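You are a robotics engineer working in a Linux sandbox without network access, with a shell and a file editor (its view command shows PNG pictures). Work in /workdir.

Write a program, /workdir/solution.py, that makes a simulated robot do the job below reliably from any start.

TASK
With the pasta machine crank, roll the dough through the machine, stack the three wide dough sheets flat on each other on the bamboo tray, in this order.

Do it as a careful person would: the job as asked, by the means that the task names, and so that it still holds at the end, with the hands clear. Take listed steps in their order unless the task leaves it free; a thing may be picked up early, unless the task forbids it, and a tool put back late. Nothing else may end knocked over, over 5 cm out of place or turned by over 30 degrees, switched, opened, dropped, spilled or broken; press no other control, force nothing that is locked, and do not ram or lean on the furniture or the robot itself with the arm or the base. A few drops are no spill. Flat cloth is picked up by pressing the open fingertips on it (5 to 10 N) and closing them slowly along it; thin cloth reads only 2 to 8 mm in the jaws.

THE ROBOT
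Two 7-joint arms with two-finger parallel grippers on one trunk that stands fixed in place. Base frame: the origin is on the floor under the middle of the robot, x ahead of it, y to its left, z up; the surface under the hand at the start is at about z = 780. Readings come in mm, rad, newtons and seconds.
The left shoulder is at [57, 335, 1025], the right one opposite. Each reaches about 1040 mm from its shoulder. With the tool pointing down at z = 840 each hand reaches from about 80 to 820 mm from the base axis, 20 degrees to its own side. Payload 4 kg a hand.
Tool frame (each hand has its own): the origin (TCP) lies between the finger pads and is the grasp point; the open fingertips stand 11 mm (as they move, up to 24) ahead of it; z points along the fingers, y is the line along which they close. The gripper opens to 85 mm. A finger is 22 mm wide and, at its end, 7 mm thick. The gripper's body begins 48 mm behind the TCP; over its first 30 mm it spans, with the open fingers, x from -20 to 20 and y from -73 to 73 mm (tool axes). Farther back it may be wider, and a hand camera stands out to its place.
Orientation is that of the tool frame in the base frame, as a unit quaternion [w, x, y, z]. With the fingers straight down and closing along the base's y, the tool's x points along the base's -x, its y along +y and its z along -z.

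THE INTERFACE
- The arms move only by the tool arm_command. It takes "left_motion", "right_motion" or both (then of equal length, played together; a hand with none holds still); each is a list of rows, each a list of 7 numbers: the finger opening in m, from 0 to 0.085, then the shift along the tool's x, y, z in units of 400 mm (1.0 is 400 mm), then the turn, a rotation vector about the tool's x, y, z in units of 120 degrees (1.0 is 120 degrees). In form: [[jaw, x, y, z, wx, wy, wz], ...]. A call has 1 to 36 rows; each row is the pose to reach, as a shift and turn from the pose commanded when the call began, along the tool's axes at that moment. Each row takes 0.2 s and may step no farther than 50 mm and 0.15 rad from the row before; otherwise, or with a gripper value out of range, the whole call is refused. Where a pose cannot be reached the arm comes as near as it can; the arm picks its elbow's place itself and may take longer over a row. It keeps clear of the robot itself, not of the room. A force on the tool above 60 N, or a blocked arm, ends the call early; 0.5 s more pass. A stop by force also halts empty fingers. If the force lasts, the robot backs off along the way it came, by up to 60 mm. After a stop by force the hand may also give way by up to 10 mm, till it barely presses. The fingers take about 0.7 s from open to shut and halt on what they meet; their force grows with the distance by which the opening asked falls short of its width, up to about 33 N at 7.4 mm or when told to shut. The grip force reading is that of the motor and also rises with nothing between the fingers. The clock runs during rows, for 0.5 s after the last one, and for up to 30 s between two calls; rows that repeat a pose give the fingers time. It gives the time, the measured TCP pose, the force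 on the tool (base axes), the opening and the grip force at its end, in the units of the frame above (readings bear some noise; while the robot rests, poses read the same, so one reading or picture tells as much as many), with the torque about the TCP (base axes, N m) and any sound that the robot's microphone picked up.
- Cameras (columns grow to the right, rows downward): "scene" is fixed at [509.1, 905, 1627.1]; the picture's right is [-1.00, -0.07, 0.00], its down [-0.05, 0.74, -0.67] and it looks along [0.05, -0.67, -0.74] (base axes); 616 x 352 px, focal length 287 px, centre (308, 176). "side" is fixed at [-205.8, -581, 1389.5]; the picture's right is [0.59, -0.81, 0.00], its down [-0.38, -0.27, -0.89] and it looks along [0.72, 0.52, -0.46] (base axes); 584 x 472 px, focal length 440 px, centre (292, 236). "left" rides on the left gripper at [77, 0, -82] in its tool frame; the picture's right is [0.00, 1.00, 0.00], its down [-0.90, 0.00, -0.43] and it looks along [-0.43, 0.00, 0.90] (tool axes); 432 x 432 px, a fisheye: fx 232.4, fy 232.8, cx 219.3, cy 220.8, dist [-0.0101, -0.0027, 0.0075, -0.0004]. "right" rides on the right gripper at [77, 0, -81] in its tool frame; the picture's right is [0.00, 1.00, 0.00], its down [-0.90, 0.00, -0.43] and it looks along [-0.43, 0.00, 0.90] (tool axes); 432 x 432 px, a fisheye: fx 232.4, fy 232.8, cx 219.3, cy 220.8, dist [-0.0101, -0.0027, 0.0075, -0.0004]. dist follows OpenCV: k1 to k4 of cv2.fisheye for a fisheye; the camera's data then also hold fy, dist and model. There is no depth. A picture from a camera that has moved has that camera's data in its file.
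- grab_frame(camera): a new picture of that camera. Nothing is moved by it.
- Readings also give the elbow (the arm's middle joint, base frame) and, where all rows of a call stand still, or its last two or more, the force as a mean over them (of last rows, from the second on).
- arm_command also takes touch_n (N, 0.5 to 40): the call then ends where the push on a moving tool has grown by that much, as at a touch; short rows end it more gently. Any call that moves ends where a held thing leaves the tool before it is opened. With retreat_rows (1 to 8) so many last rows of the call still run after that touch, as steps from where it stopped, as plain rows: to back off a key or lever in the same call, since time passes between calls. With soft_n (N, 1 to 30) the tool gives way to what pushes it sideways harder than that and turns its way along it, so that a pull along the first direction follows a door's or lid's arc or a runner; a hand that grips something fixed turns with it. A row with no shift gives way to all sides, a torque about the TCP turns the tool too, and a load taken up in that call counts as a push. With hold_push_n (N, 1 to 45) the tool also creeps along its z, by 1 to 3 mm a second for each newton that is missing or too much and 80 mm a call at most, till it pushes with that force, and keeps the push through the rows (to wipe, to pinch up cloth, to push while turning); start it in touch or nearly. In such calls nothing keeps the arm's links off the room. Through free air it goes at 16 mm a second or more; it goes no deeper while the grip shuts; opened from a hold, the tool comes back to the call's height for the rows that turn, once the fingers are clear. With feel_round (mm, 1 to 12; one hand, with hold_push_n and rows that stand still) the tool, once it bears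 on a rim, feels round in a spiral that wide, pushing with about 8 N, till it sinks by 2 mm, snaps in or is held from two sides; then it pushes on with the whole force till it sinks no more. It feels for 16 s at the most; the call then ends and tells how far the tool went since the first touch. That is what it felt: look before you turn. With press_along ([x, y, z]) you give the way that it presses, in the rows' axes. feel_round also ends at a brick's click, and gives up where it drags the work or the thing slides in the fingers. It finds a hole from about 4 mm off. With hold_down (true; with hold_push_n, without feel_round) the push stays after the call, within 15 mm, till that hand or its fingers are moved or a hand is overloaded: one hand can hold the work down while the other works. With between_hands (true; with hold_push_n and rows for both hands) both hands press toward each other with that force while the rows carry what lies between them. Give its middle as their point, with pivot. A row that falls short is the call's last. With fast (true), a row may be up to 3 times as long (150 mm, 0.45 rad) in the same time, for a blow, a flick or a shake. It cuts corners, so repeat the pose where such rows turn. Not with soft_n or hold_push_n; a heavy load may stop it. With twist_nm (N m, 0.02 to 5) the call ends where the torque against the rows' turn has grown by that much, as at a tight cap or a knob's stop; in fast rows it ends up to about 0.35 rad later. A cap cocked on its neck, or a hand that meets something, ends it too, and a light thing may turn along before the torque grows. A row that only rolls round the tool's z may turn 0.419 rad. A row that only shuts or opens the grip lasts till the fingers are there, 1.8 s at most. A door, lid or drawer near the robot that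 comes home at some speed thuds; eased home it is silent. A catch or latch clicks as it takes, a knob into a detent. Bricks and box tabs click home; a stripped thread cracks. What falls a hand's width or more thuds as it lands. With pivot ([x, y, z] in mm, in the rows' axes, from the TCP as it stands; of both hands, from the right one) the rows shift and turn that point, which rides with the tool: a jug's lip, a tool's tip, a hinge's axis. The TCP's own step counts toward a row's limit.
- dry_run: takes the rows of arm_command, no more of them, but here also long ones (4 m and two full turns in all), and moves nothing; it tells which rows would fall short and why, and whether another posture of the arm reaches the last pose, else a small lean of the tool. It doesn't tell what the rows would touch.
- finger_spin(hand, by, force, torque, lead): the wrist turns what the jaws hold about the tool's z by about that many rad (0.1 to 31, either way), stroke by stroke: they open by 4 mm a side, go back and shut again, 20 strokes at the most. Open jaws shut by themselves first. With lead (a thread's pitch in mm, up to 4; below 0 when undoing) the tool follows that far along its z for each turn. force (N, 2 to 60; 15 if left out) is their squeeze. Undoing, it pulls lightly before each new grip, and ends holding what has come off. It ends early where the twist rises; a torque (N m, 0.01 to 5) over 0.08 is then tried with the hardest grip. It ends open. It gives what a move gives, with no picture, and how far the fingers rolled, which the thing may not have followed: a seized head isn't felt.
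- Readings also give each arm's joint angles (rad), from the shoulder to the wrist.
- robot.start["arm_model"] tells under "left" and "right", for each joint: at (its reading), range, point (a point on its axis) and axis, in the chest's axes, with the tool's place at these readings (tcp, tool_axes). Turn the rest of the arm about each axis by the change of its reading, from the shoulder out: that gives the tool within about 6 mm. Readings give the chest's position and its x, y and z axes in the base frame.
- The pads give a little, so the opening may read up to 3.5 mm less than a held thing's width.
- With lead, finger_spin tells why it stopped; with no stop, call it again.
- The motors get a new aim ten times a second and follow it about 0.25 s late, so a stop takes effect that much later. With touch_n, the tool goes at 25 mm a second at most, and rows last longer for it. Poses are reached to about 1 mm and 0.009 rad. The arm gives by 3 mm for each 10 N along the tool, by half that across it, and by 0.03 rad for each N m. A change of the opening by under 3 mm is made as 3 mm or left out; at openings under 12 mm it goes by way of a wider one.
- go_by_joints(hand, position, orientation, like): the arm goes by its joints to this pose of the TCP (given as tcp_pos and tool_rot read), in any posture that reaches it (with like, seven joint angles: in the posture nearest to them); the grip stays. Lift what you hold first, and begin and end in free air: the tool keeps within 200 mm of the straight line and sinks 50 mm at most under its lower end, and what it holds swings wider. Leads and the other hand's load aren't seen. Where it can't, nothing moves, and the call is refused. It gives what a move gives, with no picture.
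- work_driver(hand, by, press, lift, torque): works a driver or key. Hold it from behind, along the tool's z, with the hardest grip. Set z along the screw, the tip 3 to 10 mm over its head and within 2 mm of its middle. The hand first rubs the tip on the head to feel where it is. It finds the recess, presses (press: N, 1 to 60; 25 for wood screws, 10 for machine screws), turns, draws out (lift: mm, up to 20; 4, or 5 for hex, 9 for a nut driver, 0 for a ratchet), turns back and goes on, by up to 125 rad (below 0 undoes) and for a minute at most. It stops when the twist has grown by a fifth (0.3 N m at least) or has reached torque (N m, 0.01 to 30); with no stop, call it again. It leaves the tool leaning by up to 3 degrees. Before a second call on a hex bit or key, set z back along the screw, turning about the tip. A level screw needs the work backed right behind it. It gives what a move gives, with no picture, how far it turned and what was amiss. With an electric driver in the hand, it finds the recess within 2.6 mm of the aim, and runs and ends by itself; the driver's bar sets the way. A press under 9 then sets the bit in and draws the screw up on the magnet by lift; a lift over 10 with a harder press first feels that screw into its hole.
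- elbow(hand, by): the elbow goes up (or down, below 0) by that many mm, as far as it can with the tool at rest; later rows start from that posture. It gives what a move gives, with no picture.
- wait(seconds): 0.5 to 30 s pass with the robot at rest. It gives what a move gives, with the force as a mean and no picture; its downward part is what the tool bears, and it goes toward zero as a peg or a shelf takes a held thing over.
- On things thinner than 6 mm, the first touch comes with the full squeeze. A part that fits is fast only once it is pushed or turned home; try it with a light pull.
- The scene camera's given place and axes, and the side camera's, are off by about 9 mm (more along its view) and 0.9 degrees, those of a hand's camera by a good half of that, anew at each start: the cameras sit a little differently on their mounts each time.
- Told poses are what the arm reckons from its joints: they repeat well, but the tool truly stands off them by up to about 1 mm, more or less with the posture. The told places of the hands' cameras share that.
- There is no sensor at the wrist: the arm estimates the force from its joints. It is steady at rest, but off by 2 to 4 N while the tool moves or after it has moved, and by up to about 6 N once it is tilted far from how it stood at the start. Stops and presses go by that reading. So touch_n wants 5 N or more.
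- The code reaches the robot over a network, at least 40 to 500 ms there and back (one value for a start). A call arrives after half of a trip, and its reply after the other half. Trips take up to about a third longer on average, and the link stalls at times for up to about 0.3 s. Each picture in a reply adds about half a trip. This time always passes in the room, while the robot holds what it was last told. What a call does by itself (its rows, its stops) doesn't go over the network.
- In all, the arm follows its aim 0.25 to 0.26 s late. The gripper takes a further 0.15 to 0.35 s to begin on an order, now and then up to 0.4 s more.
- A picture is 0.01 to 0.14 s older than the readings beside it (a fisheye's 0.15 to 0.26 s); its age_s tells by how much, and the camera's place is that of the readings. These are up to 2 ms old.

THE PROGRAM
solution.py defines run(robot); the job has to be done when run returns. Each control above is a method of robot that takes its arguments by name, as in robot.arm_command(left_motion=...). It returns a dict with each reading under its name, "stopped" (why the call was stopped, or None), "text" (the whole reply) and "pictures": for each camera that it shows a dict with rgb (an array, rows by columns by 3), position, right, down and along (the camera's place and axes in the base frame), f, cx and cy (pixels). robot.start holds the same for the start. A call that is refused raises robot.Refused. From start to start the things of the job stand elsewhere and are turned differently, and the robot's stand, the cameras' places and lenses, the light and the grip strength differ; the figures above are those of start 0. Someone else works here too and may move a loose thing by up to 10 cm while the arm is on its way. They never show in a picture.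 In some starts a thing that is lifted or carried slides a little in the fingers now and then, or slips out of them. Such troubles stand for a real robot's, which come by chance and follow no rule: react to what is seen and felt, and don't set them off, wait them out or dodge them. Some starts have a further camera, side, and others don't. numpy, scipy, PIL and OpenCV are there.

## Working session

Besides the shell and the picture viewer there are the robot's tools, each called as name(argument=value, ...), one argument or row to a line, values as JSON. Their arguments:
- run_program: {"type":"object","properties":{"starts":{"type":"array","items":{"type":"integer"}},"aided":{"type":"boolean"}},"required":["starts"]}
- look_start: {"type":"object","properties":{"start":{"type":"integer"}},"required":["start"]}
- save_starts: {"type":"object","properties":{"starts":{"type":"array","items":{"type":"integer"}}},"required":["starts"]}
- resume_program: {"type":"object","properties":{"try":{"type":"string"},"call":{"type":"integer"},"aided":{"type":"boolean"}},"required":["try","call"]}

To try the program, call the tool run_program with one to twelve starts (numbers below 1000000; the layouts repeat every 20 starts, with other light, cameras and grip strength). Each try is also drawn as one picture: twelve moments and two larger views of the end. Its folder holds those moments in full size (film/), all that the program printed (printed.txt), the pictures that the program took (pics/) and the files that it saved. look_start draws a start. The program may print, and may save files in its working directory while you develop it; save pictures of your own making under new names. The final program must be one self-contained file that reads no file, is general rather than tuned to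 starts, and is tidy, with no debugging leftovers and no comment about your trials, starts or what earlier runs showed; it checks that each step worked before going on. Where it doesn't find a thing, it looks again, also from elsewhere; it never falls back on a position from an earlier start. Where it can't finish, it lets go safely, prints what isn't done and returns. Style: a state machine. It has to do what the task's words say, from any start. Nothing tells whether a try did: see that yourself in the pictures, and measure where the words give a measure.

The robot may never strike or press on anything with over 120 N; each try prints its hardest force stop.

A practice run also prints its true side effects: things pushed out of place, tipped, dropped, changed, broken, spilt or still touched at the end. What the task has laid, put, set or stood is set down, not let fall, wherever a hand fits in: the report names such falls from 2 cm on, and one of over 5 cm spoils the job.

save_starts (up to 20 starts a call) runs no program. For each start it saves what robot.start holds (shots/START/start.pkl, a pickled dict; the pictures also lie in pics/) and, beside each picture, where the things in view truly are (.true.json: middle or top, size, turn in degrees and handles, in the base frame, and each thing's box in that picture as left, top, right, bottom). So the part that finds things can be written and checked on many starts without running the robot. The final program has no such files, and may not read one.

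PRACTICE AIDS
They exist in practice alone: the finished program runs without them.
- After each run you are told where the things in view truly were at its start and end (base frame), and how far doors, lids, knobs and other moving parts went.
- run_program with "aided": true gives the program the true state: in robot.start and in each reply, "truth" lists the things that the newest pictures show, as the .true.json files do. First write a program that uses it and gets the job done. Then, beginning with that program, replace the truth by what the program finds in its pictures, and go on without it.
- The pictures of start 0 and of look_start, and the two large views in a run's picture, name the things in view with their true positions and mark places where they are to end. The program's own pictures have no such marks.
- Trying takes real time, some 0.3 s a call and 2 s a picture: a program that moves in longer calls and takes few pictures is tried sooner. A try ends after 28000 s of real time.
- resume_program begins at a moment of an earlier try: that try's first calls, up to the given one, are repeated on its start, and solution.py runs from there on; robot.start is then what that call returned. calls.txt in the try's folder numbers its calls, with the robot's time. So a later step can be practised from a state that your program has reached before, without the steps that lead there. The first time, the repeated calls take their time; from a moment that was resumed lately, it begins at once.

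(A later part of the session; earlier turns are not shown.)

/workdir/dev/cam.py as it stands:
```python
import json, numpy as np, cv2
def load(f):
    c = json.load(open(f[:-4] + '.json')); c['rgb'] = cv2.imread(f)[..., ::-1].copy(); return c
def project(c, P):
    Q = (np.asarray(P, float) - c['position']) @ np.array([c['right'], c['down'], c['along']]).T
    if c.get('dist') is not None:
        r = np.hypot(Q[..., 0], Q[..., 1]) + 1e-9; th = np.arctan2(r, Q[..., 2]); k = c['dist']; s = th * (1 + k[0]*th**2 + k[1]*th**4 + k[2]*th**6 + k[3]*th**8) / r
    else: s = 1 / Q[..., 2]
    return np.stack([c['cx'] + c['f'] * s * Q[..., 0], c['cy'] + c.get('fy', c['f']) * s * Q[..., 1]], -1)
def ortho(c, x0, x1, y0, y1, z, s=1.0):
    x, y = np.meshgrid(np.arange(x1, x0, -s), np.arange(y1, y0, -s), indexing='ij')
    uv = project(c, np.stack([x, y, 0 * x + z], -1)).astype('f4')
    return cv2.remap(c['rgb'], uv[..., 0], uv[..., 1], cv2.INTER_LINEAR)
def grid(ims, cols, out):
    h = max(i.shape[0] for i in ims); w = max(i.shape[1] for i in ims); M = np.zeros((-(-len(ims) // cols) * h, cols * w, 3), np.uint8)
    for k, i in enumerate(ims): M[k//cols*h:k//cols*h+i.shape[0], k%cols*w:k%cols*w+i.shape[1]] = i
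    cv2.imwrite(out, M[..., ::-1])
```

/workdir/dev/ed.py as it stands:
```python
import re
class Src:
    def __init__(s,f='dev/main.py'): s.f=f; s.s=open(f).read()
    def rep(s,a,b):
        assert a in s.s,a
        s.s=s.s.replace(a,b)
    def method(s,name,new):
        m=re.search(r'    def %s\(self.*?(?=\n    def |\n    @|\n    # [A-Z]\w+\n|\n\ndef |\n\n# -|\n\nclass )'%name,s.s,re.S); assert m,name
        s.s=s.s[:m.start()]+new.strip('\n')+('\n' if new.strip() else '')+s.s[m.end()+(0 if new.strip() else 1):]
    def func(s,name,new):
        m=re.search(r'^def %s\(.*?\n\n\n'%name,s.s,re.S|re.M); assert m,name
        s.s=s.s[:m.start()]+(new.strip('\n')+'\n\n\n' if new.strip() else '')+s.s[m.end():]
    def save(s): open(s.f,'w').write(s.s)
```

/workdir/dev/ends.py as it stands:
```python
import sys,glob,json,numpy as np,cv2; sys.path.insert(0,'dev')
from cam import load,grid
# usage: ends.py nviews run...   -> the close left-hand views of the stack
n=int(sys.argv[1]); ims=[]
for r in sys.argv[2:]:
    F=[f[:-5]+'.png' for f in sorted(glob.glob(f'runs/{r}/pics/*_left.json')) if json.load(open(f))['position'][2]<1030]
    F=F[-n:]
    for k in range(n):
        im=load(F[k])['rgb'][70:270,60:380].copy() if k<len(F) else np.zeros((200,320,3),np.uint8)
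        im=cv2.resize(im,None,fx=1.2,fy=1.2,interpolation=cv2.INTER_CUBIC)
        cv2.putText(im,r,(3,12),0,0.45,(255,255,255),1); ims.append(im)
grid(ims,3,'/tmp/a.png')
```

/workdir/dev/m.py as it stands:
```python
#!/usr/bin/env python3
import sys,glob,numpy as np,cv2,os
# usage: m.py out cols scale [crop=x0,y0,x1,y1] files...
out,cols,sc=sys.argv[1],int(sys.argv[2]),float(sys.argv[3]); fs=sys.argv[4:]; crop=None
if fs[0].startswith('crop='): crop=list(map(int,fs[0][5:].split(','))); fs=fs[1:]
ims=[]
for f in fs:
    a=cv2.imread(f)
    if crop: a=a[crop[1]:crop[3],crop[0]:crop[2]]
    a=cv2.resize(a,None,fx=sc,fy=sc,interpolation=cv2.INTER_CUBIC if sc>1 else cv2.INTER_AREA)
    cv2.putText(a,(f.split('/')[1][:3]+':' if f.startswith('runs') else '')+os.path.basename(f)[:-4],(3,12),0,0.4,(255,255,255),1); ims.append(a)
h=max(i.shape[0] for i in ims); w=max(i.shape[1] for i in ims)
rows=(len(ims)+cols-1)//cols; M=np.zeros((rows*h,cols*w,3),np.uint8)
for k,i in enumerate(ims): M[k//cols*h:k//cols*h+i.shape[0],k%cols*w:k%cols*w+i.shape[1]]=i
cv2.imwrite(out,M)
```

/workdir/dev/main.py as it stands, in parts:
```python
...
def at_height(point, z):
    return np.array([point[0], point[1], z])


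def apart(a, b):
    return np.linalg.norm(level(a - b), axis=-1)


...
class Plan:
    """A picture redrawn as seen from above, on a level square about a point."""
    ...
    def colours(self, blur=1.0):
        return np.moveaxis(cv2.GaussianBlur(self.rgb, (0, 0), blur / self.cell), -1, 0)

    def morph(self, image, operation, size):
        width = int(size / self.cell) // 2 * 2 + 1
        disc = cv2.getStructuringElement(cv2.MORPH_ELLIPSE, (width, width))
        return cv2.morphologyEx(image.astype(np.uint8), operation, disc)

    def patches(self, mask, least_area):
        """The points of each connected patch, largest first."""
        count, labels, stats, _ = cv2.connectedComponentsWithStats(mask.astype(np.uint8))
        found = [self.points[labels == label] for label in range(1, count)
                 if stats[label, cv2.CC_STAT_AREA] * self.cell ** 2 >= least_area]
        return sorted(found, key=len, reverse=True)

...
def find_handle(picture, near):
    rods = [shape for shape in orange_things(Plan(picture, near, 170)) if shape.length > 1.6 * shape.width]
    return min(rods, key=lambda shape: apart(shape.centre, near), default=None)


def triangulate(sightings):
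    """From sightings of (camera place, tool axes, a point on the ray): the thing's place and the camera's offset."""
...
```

```bash
cd /workdir && python3 dev/m.py /tmp/a.png 4 0.8 runs/031_start61/pics/{005,007,010,012}_right.png runs/031_start62/pics/{005,007,010,012}_right.png; cat > /tmp/h2.py <<'E'
import sys,glob,json; sys.path.insert(0,'dev')
from main import *; from cam import load
np.set_printoptions(precision=1,suppress=True)
def toolaxes(p):
    C=np.array([p['right'],p['down'],p['along']]).T
    L=np.array([[0,1,0],[-0.9,0,-0.43],[-0.43,0,0.9]]).T; L/=np.linalg.norm(L,axis=0)
    return C@L.T
for d in sorted(glob.glob('runs/031_*')):
    s=int(d.split('start')[1])%20; dy={3:50,7:50,8:50,10:50,9:100,5:-100,18:-100}.get(s,0)
    true=np.array([343,-431+dy,848.])
    F=sorted(glob.glob(d+'/pics/*_right.png'))[2:6]; S=[]
    for f in F:
        p=load(f); p={k:(np.array(v) if isinstance(v,list) else v) for k,v in p.items()}
        r=find_handle(p,at_height(true,850))
        if r: S.append((p['position'],toolaxes(p),r.centre)); print('  ',f[-14:],p['position']-true,r.centre-true,round(r.length),round(r.width))
    if len(S)==4:
        h,o=triangulate(S); print(d,h-true,o)
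E
python3 /tmp/h2.py; grep -n -i "block" runs/031_start80/calls.txt; head -30 runs/031_start80/calls.txt | tr '\n' ';'
```

```text
   /005_right.png [-79.4  81.4 238.5] [-0.5  0.1  2. ] 66 24
   /007_right.png [-79.2 -63.9 241.4] [-1.8 -1.4  2. ] 67 24
   /010_right.png [  56.9 -112.2  227.8] [-5.8 -0.3  2. ] 60 24
   /012_right.png [ 56.9  35.2 253.6] [-0.3  0.1  2. ] 60 21
runs/031_start61 [-2.3  3.7  1.1] [-66.4  -0.5 215.4]
   /005_right.png [-71.   81.8 239. ] [-3.4  4.2  2. ] 67 23
   /007_right.png [-70.8 -64.4 241.4] [-0.1  3.4  2. ] 65 18
   /010_right.png [  64.4 -111.8  228.2] [-3.8 -2.5  2. ] 62 21
   /012_right.png [ 65.3  34.7 254.2] [ 2.2 -3.2  2. ] 59 20
runs/031_start62 [6.6 4.6 1.6] [-80.7  -0.2 262.3]
   /005_right.png [-85.8  74.5 239.2] [3.5 1.1 2. ] 70 25
   /007_right.png [-85.5 -72.1 241.8] [ 1.1 -0.8  2. ] 73 26
   /010_right.png [  50.3 -119.3  228.6] [-1.2 -0.   2. ] 70 26
   /012_right.png [ 50.8  27.4 254.2] [1.6 1.3 2. ] 67 23
runs/031_start65 [-6.9 -3.2  1. ] [-64.3  -0.  208.5]
   /005_right.png [-80.2  87.1 239.2] [-3.4  2.8  2. ] 66 24
   /007_right.png [-80.3 -59.  241.4] [-4.1  1.4  2. ] 67 25
   /010_right.png [  55.2 -106.5  227.7] [-2.1 -0.7  2. ] 62 23
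   /012_right.png [ 54.9  40.6 254.8] [ 1.6 -0.3  2. ] 62 21
runs/031_start68 [-3.5 11.9  1.8] [-86.6   0.5 281.1]
   /005_right.png [-74.5  76.3 238.4] [ 5.2 -3.2  2. ] 69 25
   /007_right.png [-73.6 -69.  241.7] [ 4.4 -4.3  2. ] 69 25
   /010_right.png [  62.  -117.   228.1] [-4.   9.8  2. ] 68 25
   /012_right.png [ 62.1  30.1 254.4] [-0.3  7.9  2. ] 62 23
runs/031_start70 [ 2.5 -0.1  1.2] [-62.5   0.9 205.3]
   /005_right.png [-79.3  81.8 239. ] [-0.7  4.7  2. ] 68 24
   /007_right.png [-79.5 -64.7 241.5] [-0.5  2.9  2. ] 69 25
   /011_right.png [  56.9 -111.9  227.8] [-5.  -0.3  2. ] 62 24
   /013_right.png [ 56.5  34.9 254.8] [-1.7 -0.1  2. ] 63 22
runs/031_start80 [-2.2  4.8  1.7] [-84.9   0.3 274.9]
   /005_right.png [-76.2  71.7 238.5] [ 3.  -5.3  2. ] 69 24
   /007_right.png [-75.7 -73.6 241.8] [ 0.7 -6.3  2. ] 68 24
   /010_right.png [  60.6 -121.6  227.9] [0.1 5.2 2. ] 66 23
   /012_right.png [ 59.7  23.9 254.3] [3.3 5.3 2. ] 62 22
runs/031_start83 [ 1.8 -7.   2.5] [-96.6  -1.2 311. ]
   /005_right.png [-79.3  77.8 238.7] [-3.3 -0.3  2. ] 69 25
   /007_right.png [-79.4 -68.4 241.8] [-4.4 -1.5  2. ] 69 25
   /010_right.png [  56.5 -115.4  227.8] [ 1.4 -1.   2. ] 65 24
   /012_right.png [ 56.3  31.3 254.8] [ 2.6 -0.6  2. ] 64 24
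runs/031_start89 [-2.2  0.8  1.5] [-55.8   0.4 178.1]
1 0.2 s grab_frame;2 14.8 s go_by_joints;3 16.6 s arm_command;4 17.0 s grab_frame;5 19.5 s arm_command;6 19.9 s grab_frame;7 25.1 s arm_command;8 25.5 s grab_frame;9 28.2 s arm_command;10 28.6 s grab_frame;11 29.2 s grab_frame;12 34.0 s go_by_joints;13 35.6 s arm_command;14 36.1 s grab_frame;15 38.6 s arm_command;16 39.0 s grab_frame;17 44.1 s arm_command;18 44.5 s grab_frame;19 47.1 s arm_command;20 47.6 s grab_frame;21 48.2 s grab_frame;22 53.3 s go_by_joints;23 55.1 s arm_command;24 55.5 s grab_frame;25 58.1 s arm_command;26 58.4 s grab_frame;27 63.5 s arm_command;28 64.0 s grab_frame;29 66.6 s arm_command;30 67.0 s grab_frame;
```

View /tmp/a.png

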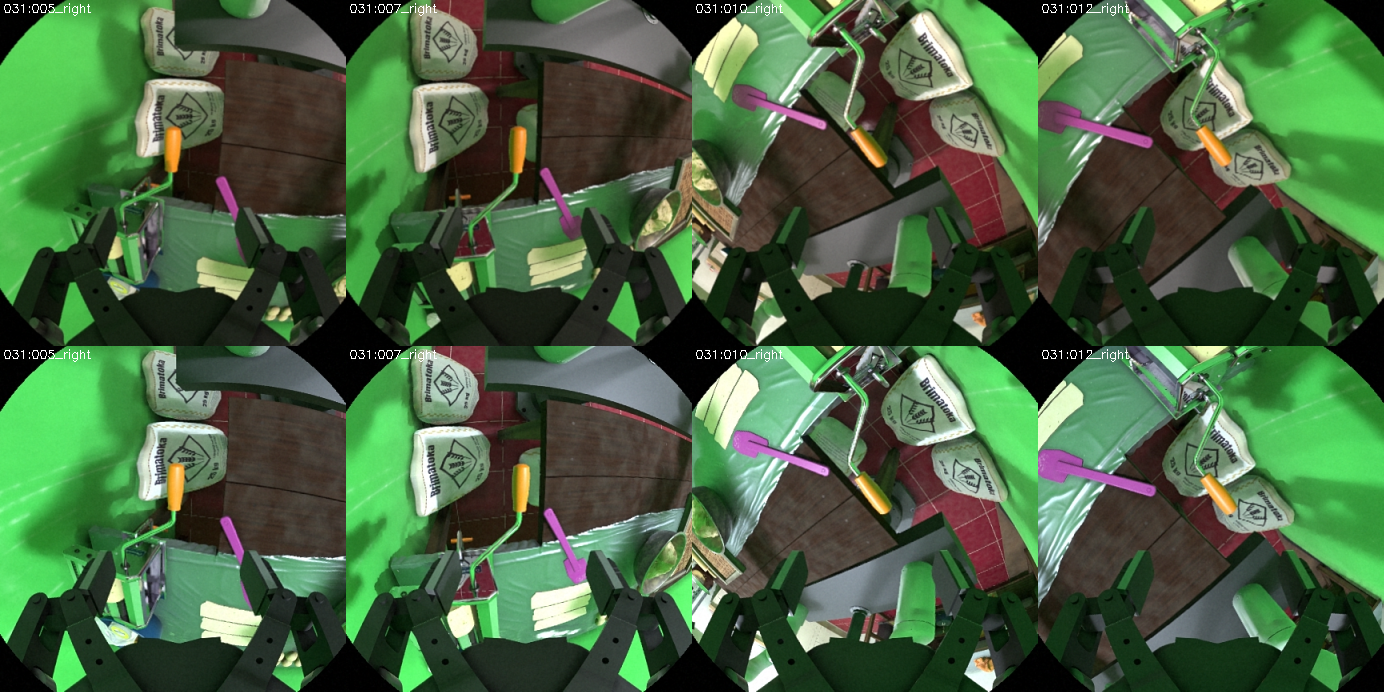

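```bash
cd /workdir && python3 - <<'E'
import sys; sys.path.insert(0,'dev')
from ed import Src
s=Src()
s.rep("""        terms.append(np.hstack([across, -across @ axes]))""","""        terms.append(np.hstack([across, -across @ axes[:, :2]]))""")
s.rep("""    return answer[:3], answer[3:]""","""    return answer[:3], np.r_[answer[3:], 0]""")
s.save()
E
python3 /tmp/h2.py | grep runs; sed -n 30,62p runs/031_start80/calls.txt | tr '\n' ';'; python3 - <<'E'
import json,glob,numpy as np
for f in sorted(glob.glob('/workdir/runs/031_start80/pics/0[0-7]*_right.json')):
    j=json.load(open(f)); print(f[-14:],np.round(j['position']),np.round(j['along'],2))
E
ls runs/031_start80
```

```text
runs/031_start61 [-2.2 -0.9  0.3] [ 1.6 -0.1  0. ]
runs/031_start62 [-0.1  0.4  2.2] [-1.6 -3.   0. ]
runs/031_start65 [ 1.3 -0.  -0.8] [ 2.  -0.2  0. ]
runs/031_start68 [-1.5  1.3  0.5] [-1.7 -0.6  0. ]
runs/031_start70 [-0.8  1.2  1.6] [5.8 4.8 0. ]
runs/031_start80 [-1.2  1.1  0.5] [ 1.2 -2.5  0. ]
runs/031_start83 [-0.2 -0.3  0.4] [2.5 5.3 0. ]
runs/031_start89 [-0.9  0.2  0.7] [-2.5  1.1  0. ]
30 67.0 s grab_frame;31 71.8 s go_by_joints;32 74.5 s arm_command;33 74.9 s grab_frame;34 77.5 s arm_command;35 77.9 s grab_frame;36 82.2 s arm_command;37 82.8 s grab_frame;38 86.1 s arm_command;39 86.5 s grab_frame;40 91.9 s arm_command;41 92.3 s grab_frame;42 96.2 s go_by_joints;43 97.9 s arm_command;44 99.8 s arm_command;45 102.5 s arm_command;46 105.7 s arm_command;47 108.5 s arm_command;48 111.5 s arm_command;49 114.0 s arm_command;50 116.9 s arm_command;51 119.6 s arm_command;52 122.2 s arm_command;53 124.8 s arm_command;54 127.4 s arm_command;55 130.0 s arm_command;56 132.6 s arm_command;57 135.5 s arm_command;58 137.9 s arm_command;59 140.7 s arm_command;60 143.3 s arm_command;61 146.0 s arm_command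;62 149.0 s arm_command;000_right.json [ 339. -196. 1164.] [ 0.43  0.   -0.9 ]
001_right.json [ 338. -196. 1164.] [ 0.43  0.   -0.9 ]
005_right.json [ 264. -349. 1087.] [ 0.43 -0.28 -0.86]
007_right.json [ 264. -496. 1090.] [ 0.43  0.25 -0.87]
011_right.json [ 400. -543. 1076.] [-0.33  0.51 -0.79]
013_right.json [ 400. -396. 1103.] [-0.33 -0.02 -0.94]
018_right.json [ 274. -385. 1088.] [ 0.43 -0.28 -0.86]
020_right.json [ 275. -531. 1090.] [ 0.43  0.25 -0.87]
023_right.json [ 410. -578. 1076.] [-0.33  0.51 -0.79]
025_right.json [ 410. -432. 1102.] [-0.33 -0.01 -0.94]
030_right.json [ 268. -350. 1087.] [ 0.43 -0.28 -0.86]
032_right.json [ 268. -495. 1090.] [ 0.43  0.25 -0.87]
036_right.json [ 404. -543. 1076.] [-0.33  0.51 -0.79]
038_right.json [ 403. -397. 1103.] [-0.33 -0.01 -0.94]
042_right.json [ 236. -467. 1088.] [ 0.43 -0.28 -0.86]
045_right.json [ 236. -613. 1089.] [ 0.43  0.25 -0.87]
047_right.json [ 294. -668. 1072.] [ 0.1   0.66 -0.75]
050_right.json [ 371. -514. 1102.] [-0.33 -0.01 -0.95]
053_right.json [ 432. -455. 1111.] [ 0.43 -0.02 -0.9 ]
calls.txt
film
film.png
pics
printed.txt
solution.py
```

```bash
cd /workdir && python3 - <<'E'
import sys; sys.path.insert(0,'dev')
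from ed import Src
s=Src()
s.rep("((-18, 0), (16, 0), (16, free_roll), (-18, free_roll))","((-22, 0), (8, 0), (8, free_roll), (-22, free_roll))")
s.save()
E
cat /tmp/t10.py; python3 dev/ends.py 3 029_start67 029_start64 031_start80
```

```text
import sys,glob,json; sys.path.insert(0,'dev')
from cam import load
from main import *
for d in sorted(glob.glob('runs/02[69]*')):
    o=[]
    for f in sorted(glob.glob(d+'/pics/*_left.png')):
        c=load(f)
        if c['position'][2]<1030:
            way=-np.array(c['right']); way=unit(level(way)); ac=np.cross(Z,way)
            head=at_height(np.array(c['position'])-60*way+62*ac,793); o.append('%dx%d'%measure_stack(c,head,way))
    print(d[-2:],*o,end='; ')
```

View /tmp/a.png

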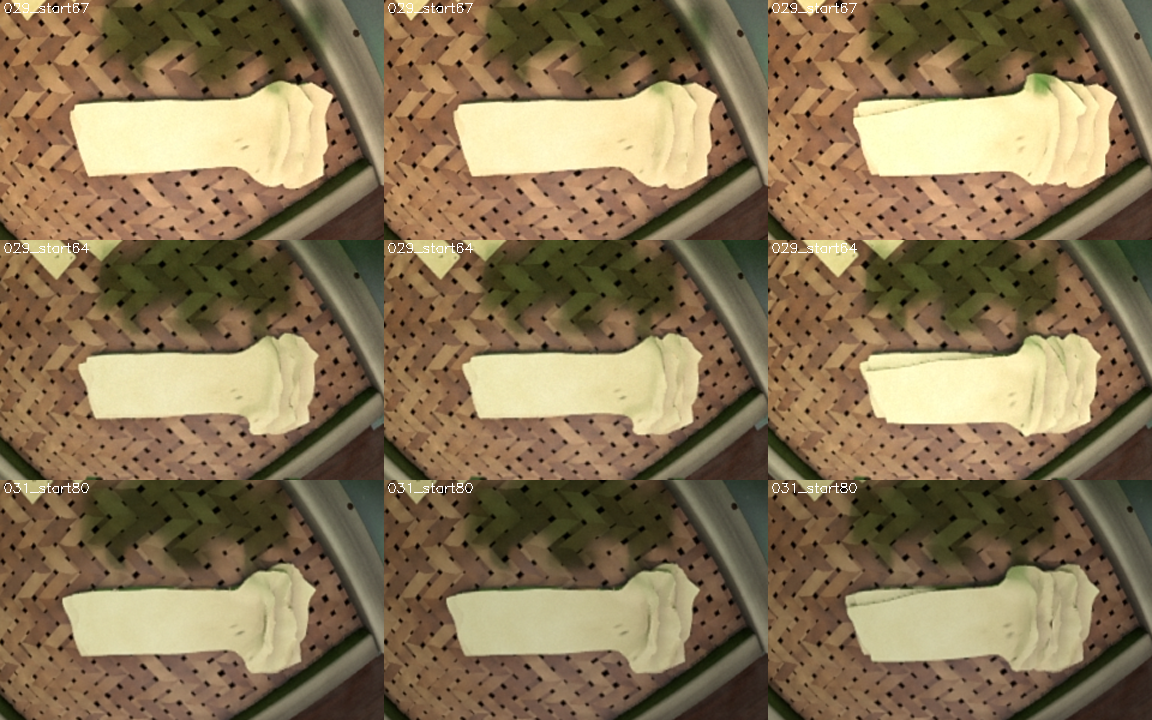

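```bash
cd /workdir && ls shots | head -30 | tr '\n' ' '; python3 - <<'E'
import json,glob
for f in glob.glob('/workdir/shots/2/pics/*right*.true.json')+glob.glob('/workdir/shots/2/pics/*left*.true.json'):
    j=json.load(open(f)); T=j if isinstance(j,list) else j['things']
    for t in T:
        if 'sheet' in t['name'] or 'strip' in t['name'] or 'flatt' in t['name']: print(t)
    if isinstance(j,dict): print({k:v for k,v in j.items() if k!='things'})
E
ls runs/031_start80/pics | tail -5; ls runs/031_start80/film
```

```text
0 1 10 11 12 13 14 15 16 17 18 19 2 3 4 5 6 7 8 9 {'name': 'flattened dough piece', 'centre': [532.0, -547.0, 901.0], 'corners': [[567.0, -531.0, 885.0], [498.0, -528.0, 889.0], [495.0, -563.0, 909.0], [564.0, -567.0, 911.0]], 'top_z': 916.0, 'box': [-9, 203, 29, 257]}
{'name': 'dough sheet', 'centre': [804.0, -276.0, 782.0], 'corners': [[832.0, -367.0, 782.0], [824.0, -171.0, 782.0], [779.0, -185.0, 781.0], [774.0, -359.0, 782.0]], 'top_z': 783.0, 'box': [160, 307, 254, 327]}
{'name': 'dough sheet', 'centre': [740.0, -286.0, 782.0], 'corners': [[766.0, -372.0, 781.0], [767.0, -182.0, 781.0], [723.0, -180.0, 781.0], [708.0, -372.0, 781.0]], 'top_z': 783.0, 'box': [151, 283, 254, 309]}
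{'name': 'dough sheet', 'centre': [676.0, -285.0, 782.0], 'corners': [[703.0, -182.0, 781.0], [649.0, -191.0, 781.0], [636.0, -373.0, 782.0], [702.0, -380.0, 781.0]], 'top_z': 783.0, 'box': [140, 252, 257, 285]}
{'time_s': 0.0}
{'name': 'flattened dough piece', 'centre': [532.0, -547.0, 901.0], 'corners': [[567.0, -531.0, 885.0], [498.0, -528.0, 889.0], [495.0, -563.0, 909.0], [564.0, -567.0, 911.0]], 'top_z': 916.0, 'box': [-44, 222, -33, 252]}
{'name': 'dough sheet', 'centre': [804.0, -276.0, 782.0], 'corners': [[832.0, -367.0, 782.0], [824.0, -171.0, 782.0], [779.0, -185.0, 781.0], [774.0, -359.0, 782.0]], 'top_z': 783.0, 'box': [54, 292, 96, 314]}
{'name': 'dough sheet', 'centre': [740.0, -286.0, 782.0], 'corners': [[766.0, -372.0, 781.0], [767.0, -182.0, 781.0], [723.0, -180.0, 781.0], [708.0, -372.0, 781.0]], 'top_z': 783.0, 'box': [43, 273, 104, 300]}
{'name': 'dough sheet', 'centre': [676.0, -285.0, 782.0], 'corners': [[703.0, -182.0, 781.0], [649.0, -191.0, 781.0], [636.0, -373.0, 782.0], [702.0, -380.0, 781.0]], 'top_z': 783.0, 'box': [32, 250, 101, 281]}
{'time_s': 0.0}
223_left.png
225_left.json
225_left.png
232_left.json
232_left.png
00_0s.png
01_29s.png
02_58s.png
03_78s.png
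04_106s.png
05_135s.png
06_169s.png
07_212s.png
08_263s.png
09_312s.png
10_390s.png
11_475s.png
```

View /workdir/runs/031_start80/film.png

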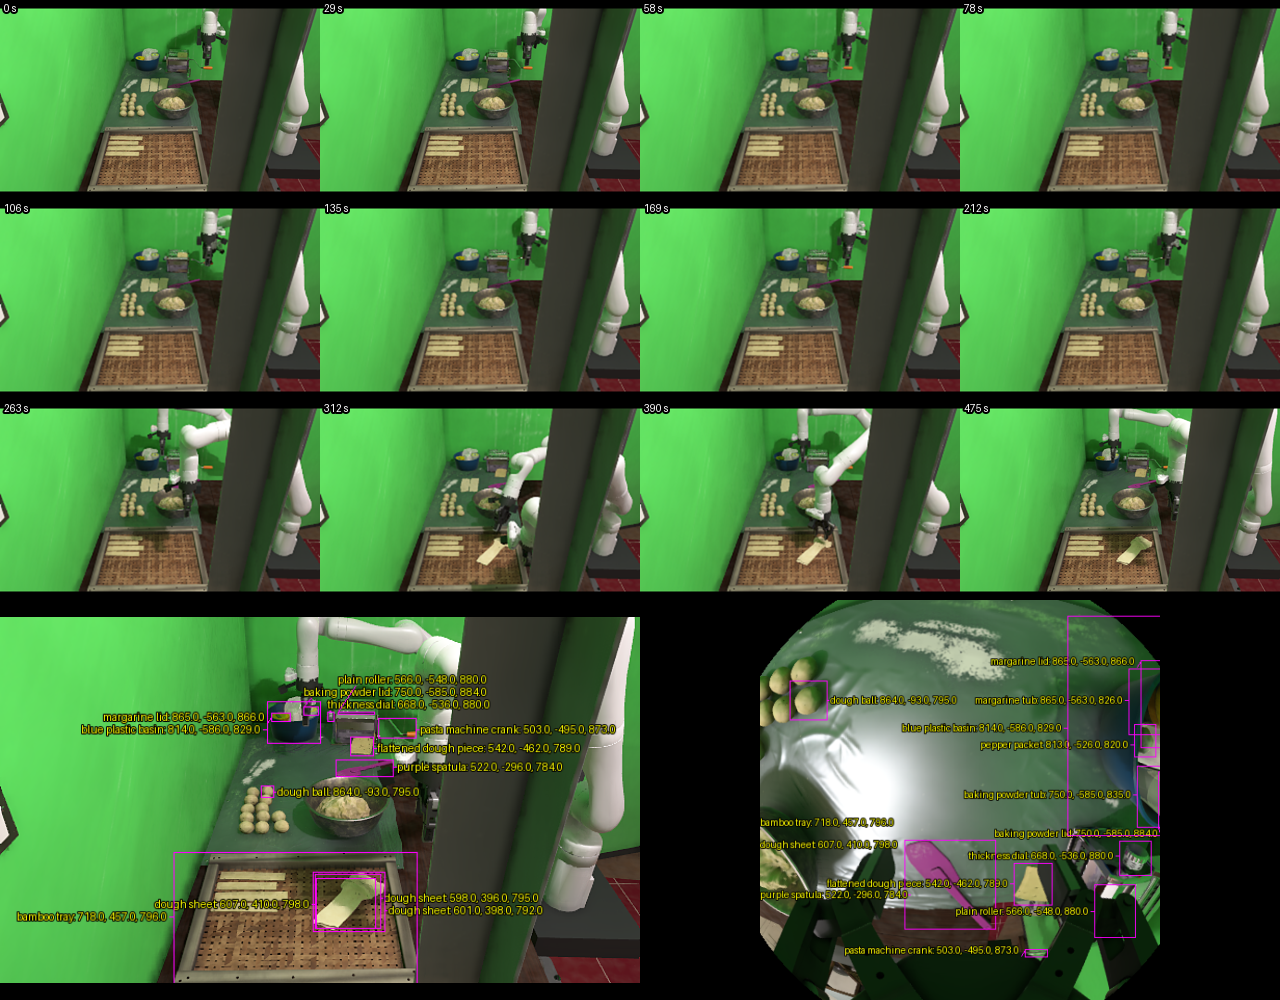

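```bash
cd /workdir && python3 - <<'E'
import sys; sys.path.insert(0,'dev')
from ed import Src
s=Src()
s.func('measure_stack','''
def dough_on_tray(plan):
    """Dough is paler than the weave around it and less red."""
    red, green, _ = plan.colours(1.5)
    redness = (red - green) / (red + green + 20)
    weave = (redness > 0.09) & (red > 70)
    if not weave.any():
        return weave
    return (redness < np.median(redness[weave]) - 0.06) & (green > 1.15 * np.median(green[weave]))


def measure_stack(picture, head, axis):
    """The length of the pile that begins there and the width of its middle part."""
    middle = head + 75 * axis
    plan = Plan(picture, middle, 160)
    for patch in plan.patches(plan.morph(plan.morph(dough_on_tray(plan), cv2.MORPH_CLOSE, 5), cv2.MORPH_OPEN, 33), 3000):
        if apart(patch, middle).min() < 5:
            along, across = (patch - middle) @ axis, (patch - middle) @ np.cross(Z, axis)
            return np.ptp(along), np.ptp(across[abs(along) < 35])
    return 0, 0
''')
s.save()
E
sed -i 's/runs\/02\[69\]\*/runs\/0[23][169]*/' /tmp/t10.py; python3 /tmp/t10.py
```

```text
20; 23; 60 210x58 211x59 215x62; 63 188x60 208x89 208x97; 66 200x58 207x58 207x65; 69 180x61 187x61 192x63; 75; 78 213x62 221x65 220x66; 61; 62 208x62; 64 194x56 194x56 202x57 202x57 205x65; 65; 67 218x62 218x62 225x64 225x64 228x69; 68 213x61 213x61 218x60 218x60 219x95; 70 207x60 206x61 217x61 217x61 216x62; 71 209x59 209x59 216x65 217x65 225x77; 61; 62; 65; 68; 70; 80 203x61 202x61 210x59 210x59 216x67; 83; 89; 
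```

```bash
cd /workdir && cat dev/main.py dev/wrap.py > solution.py
```

```text
(no output)
```

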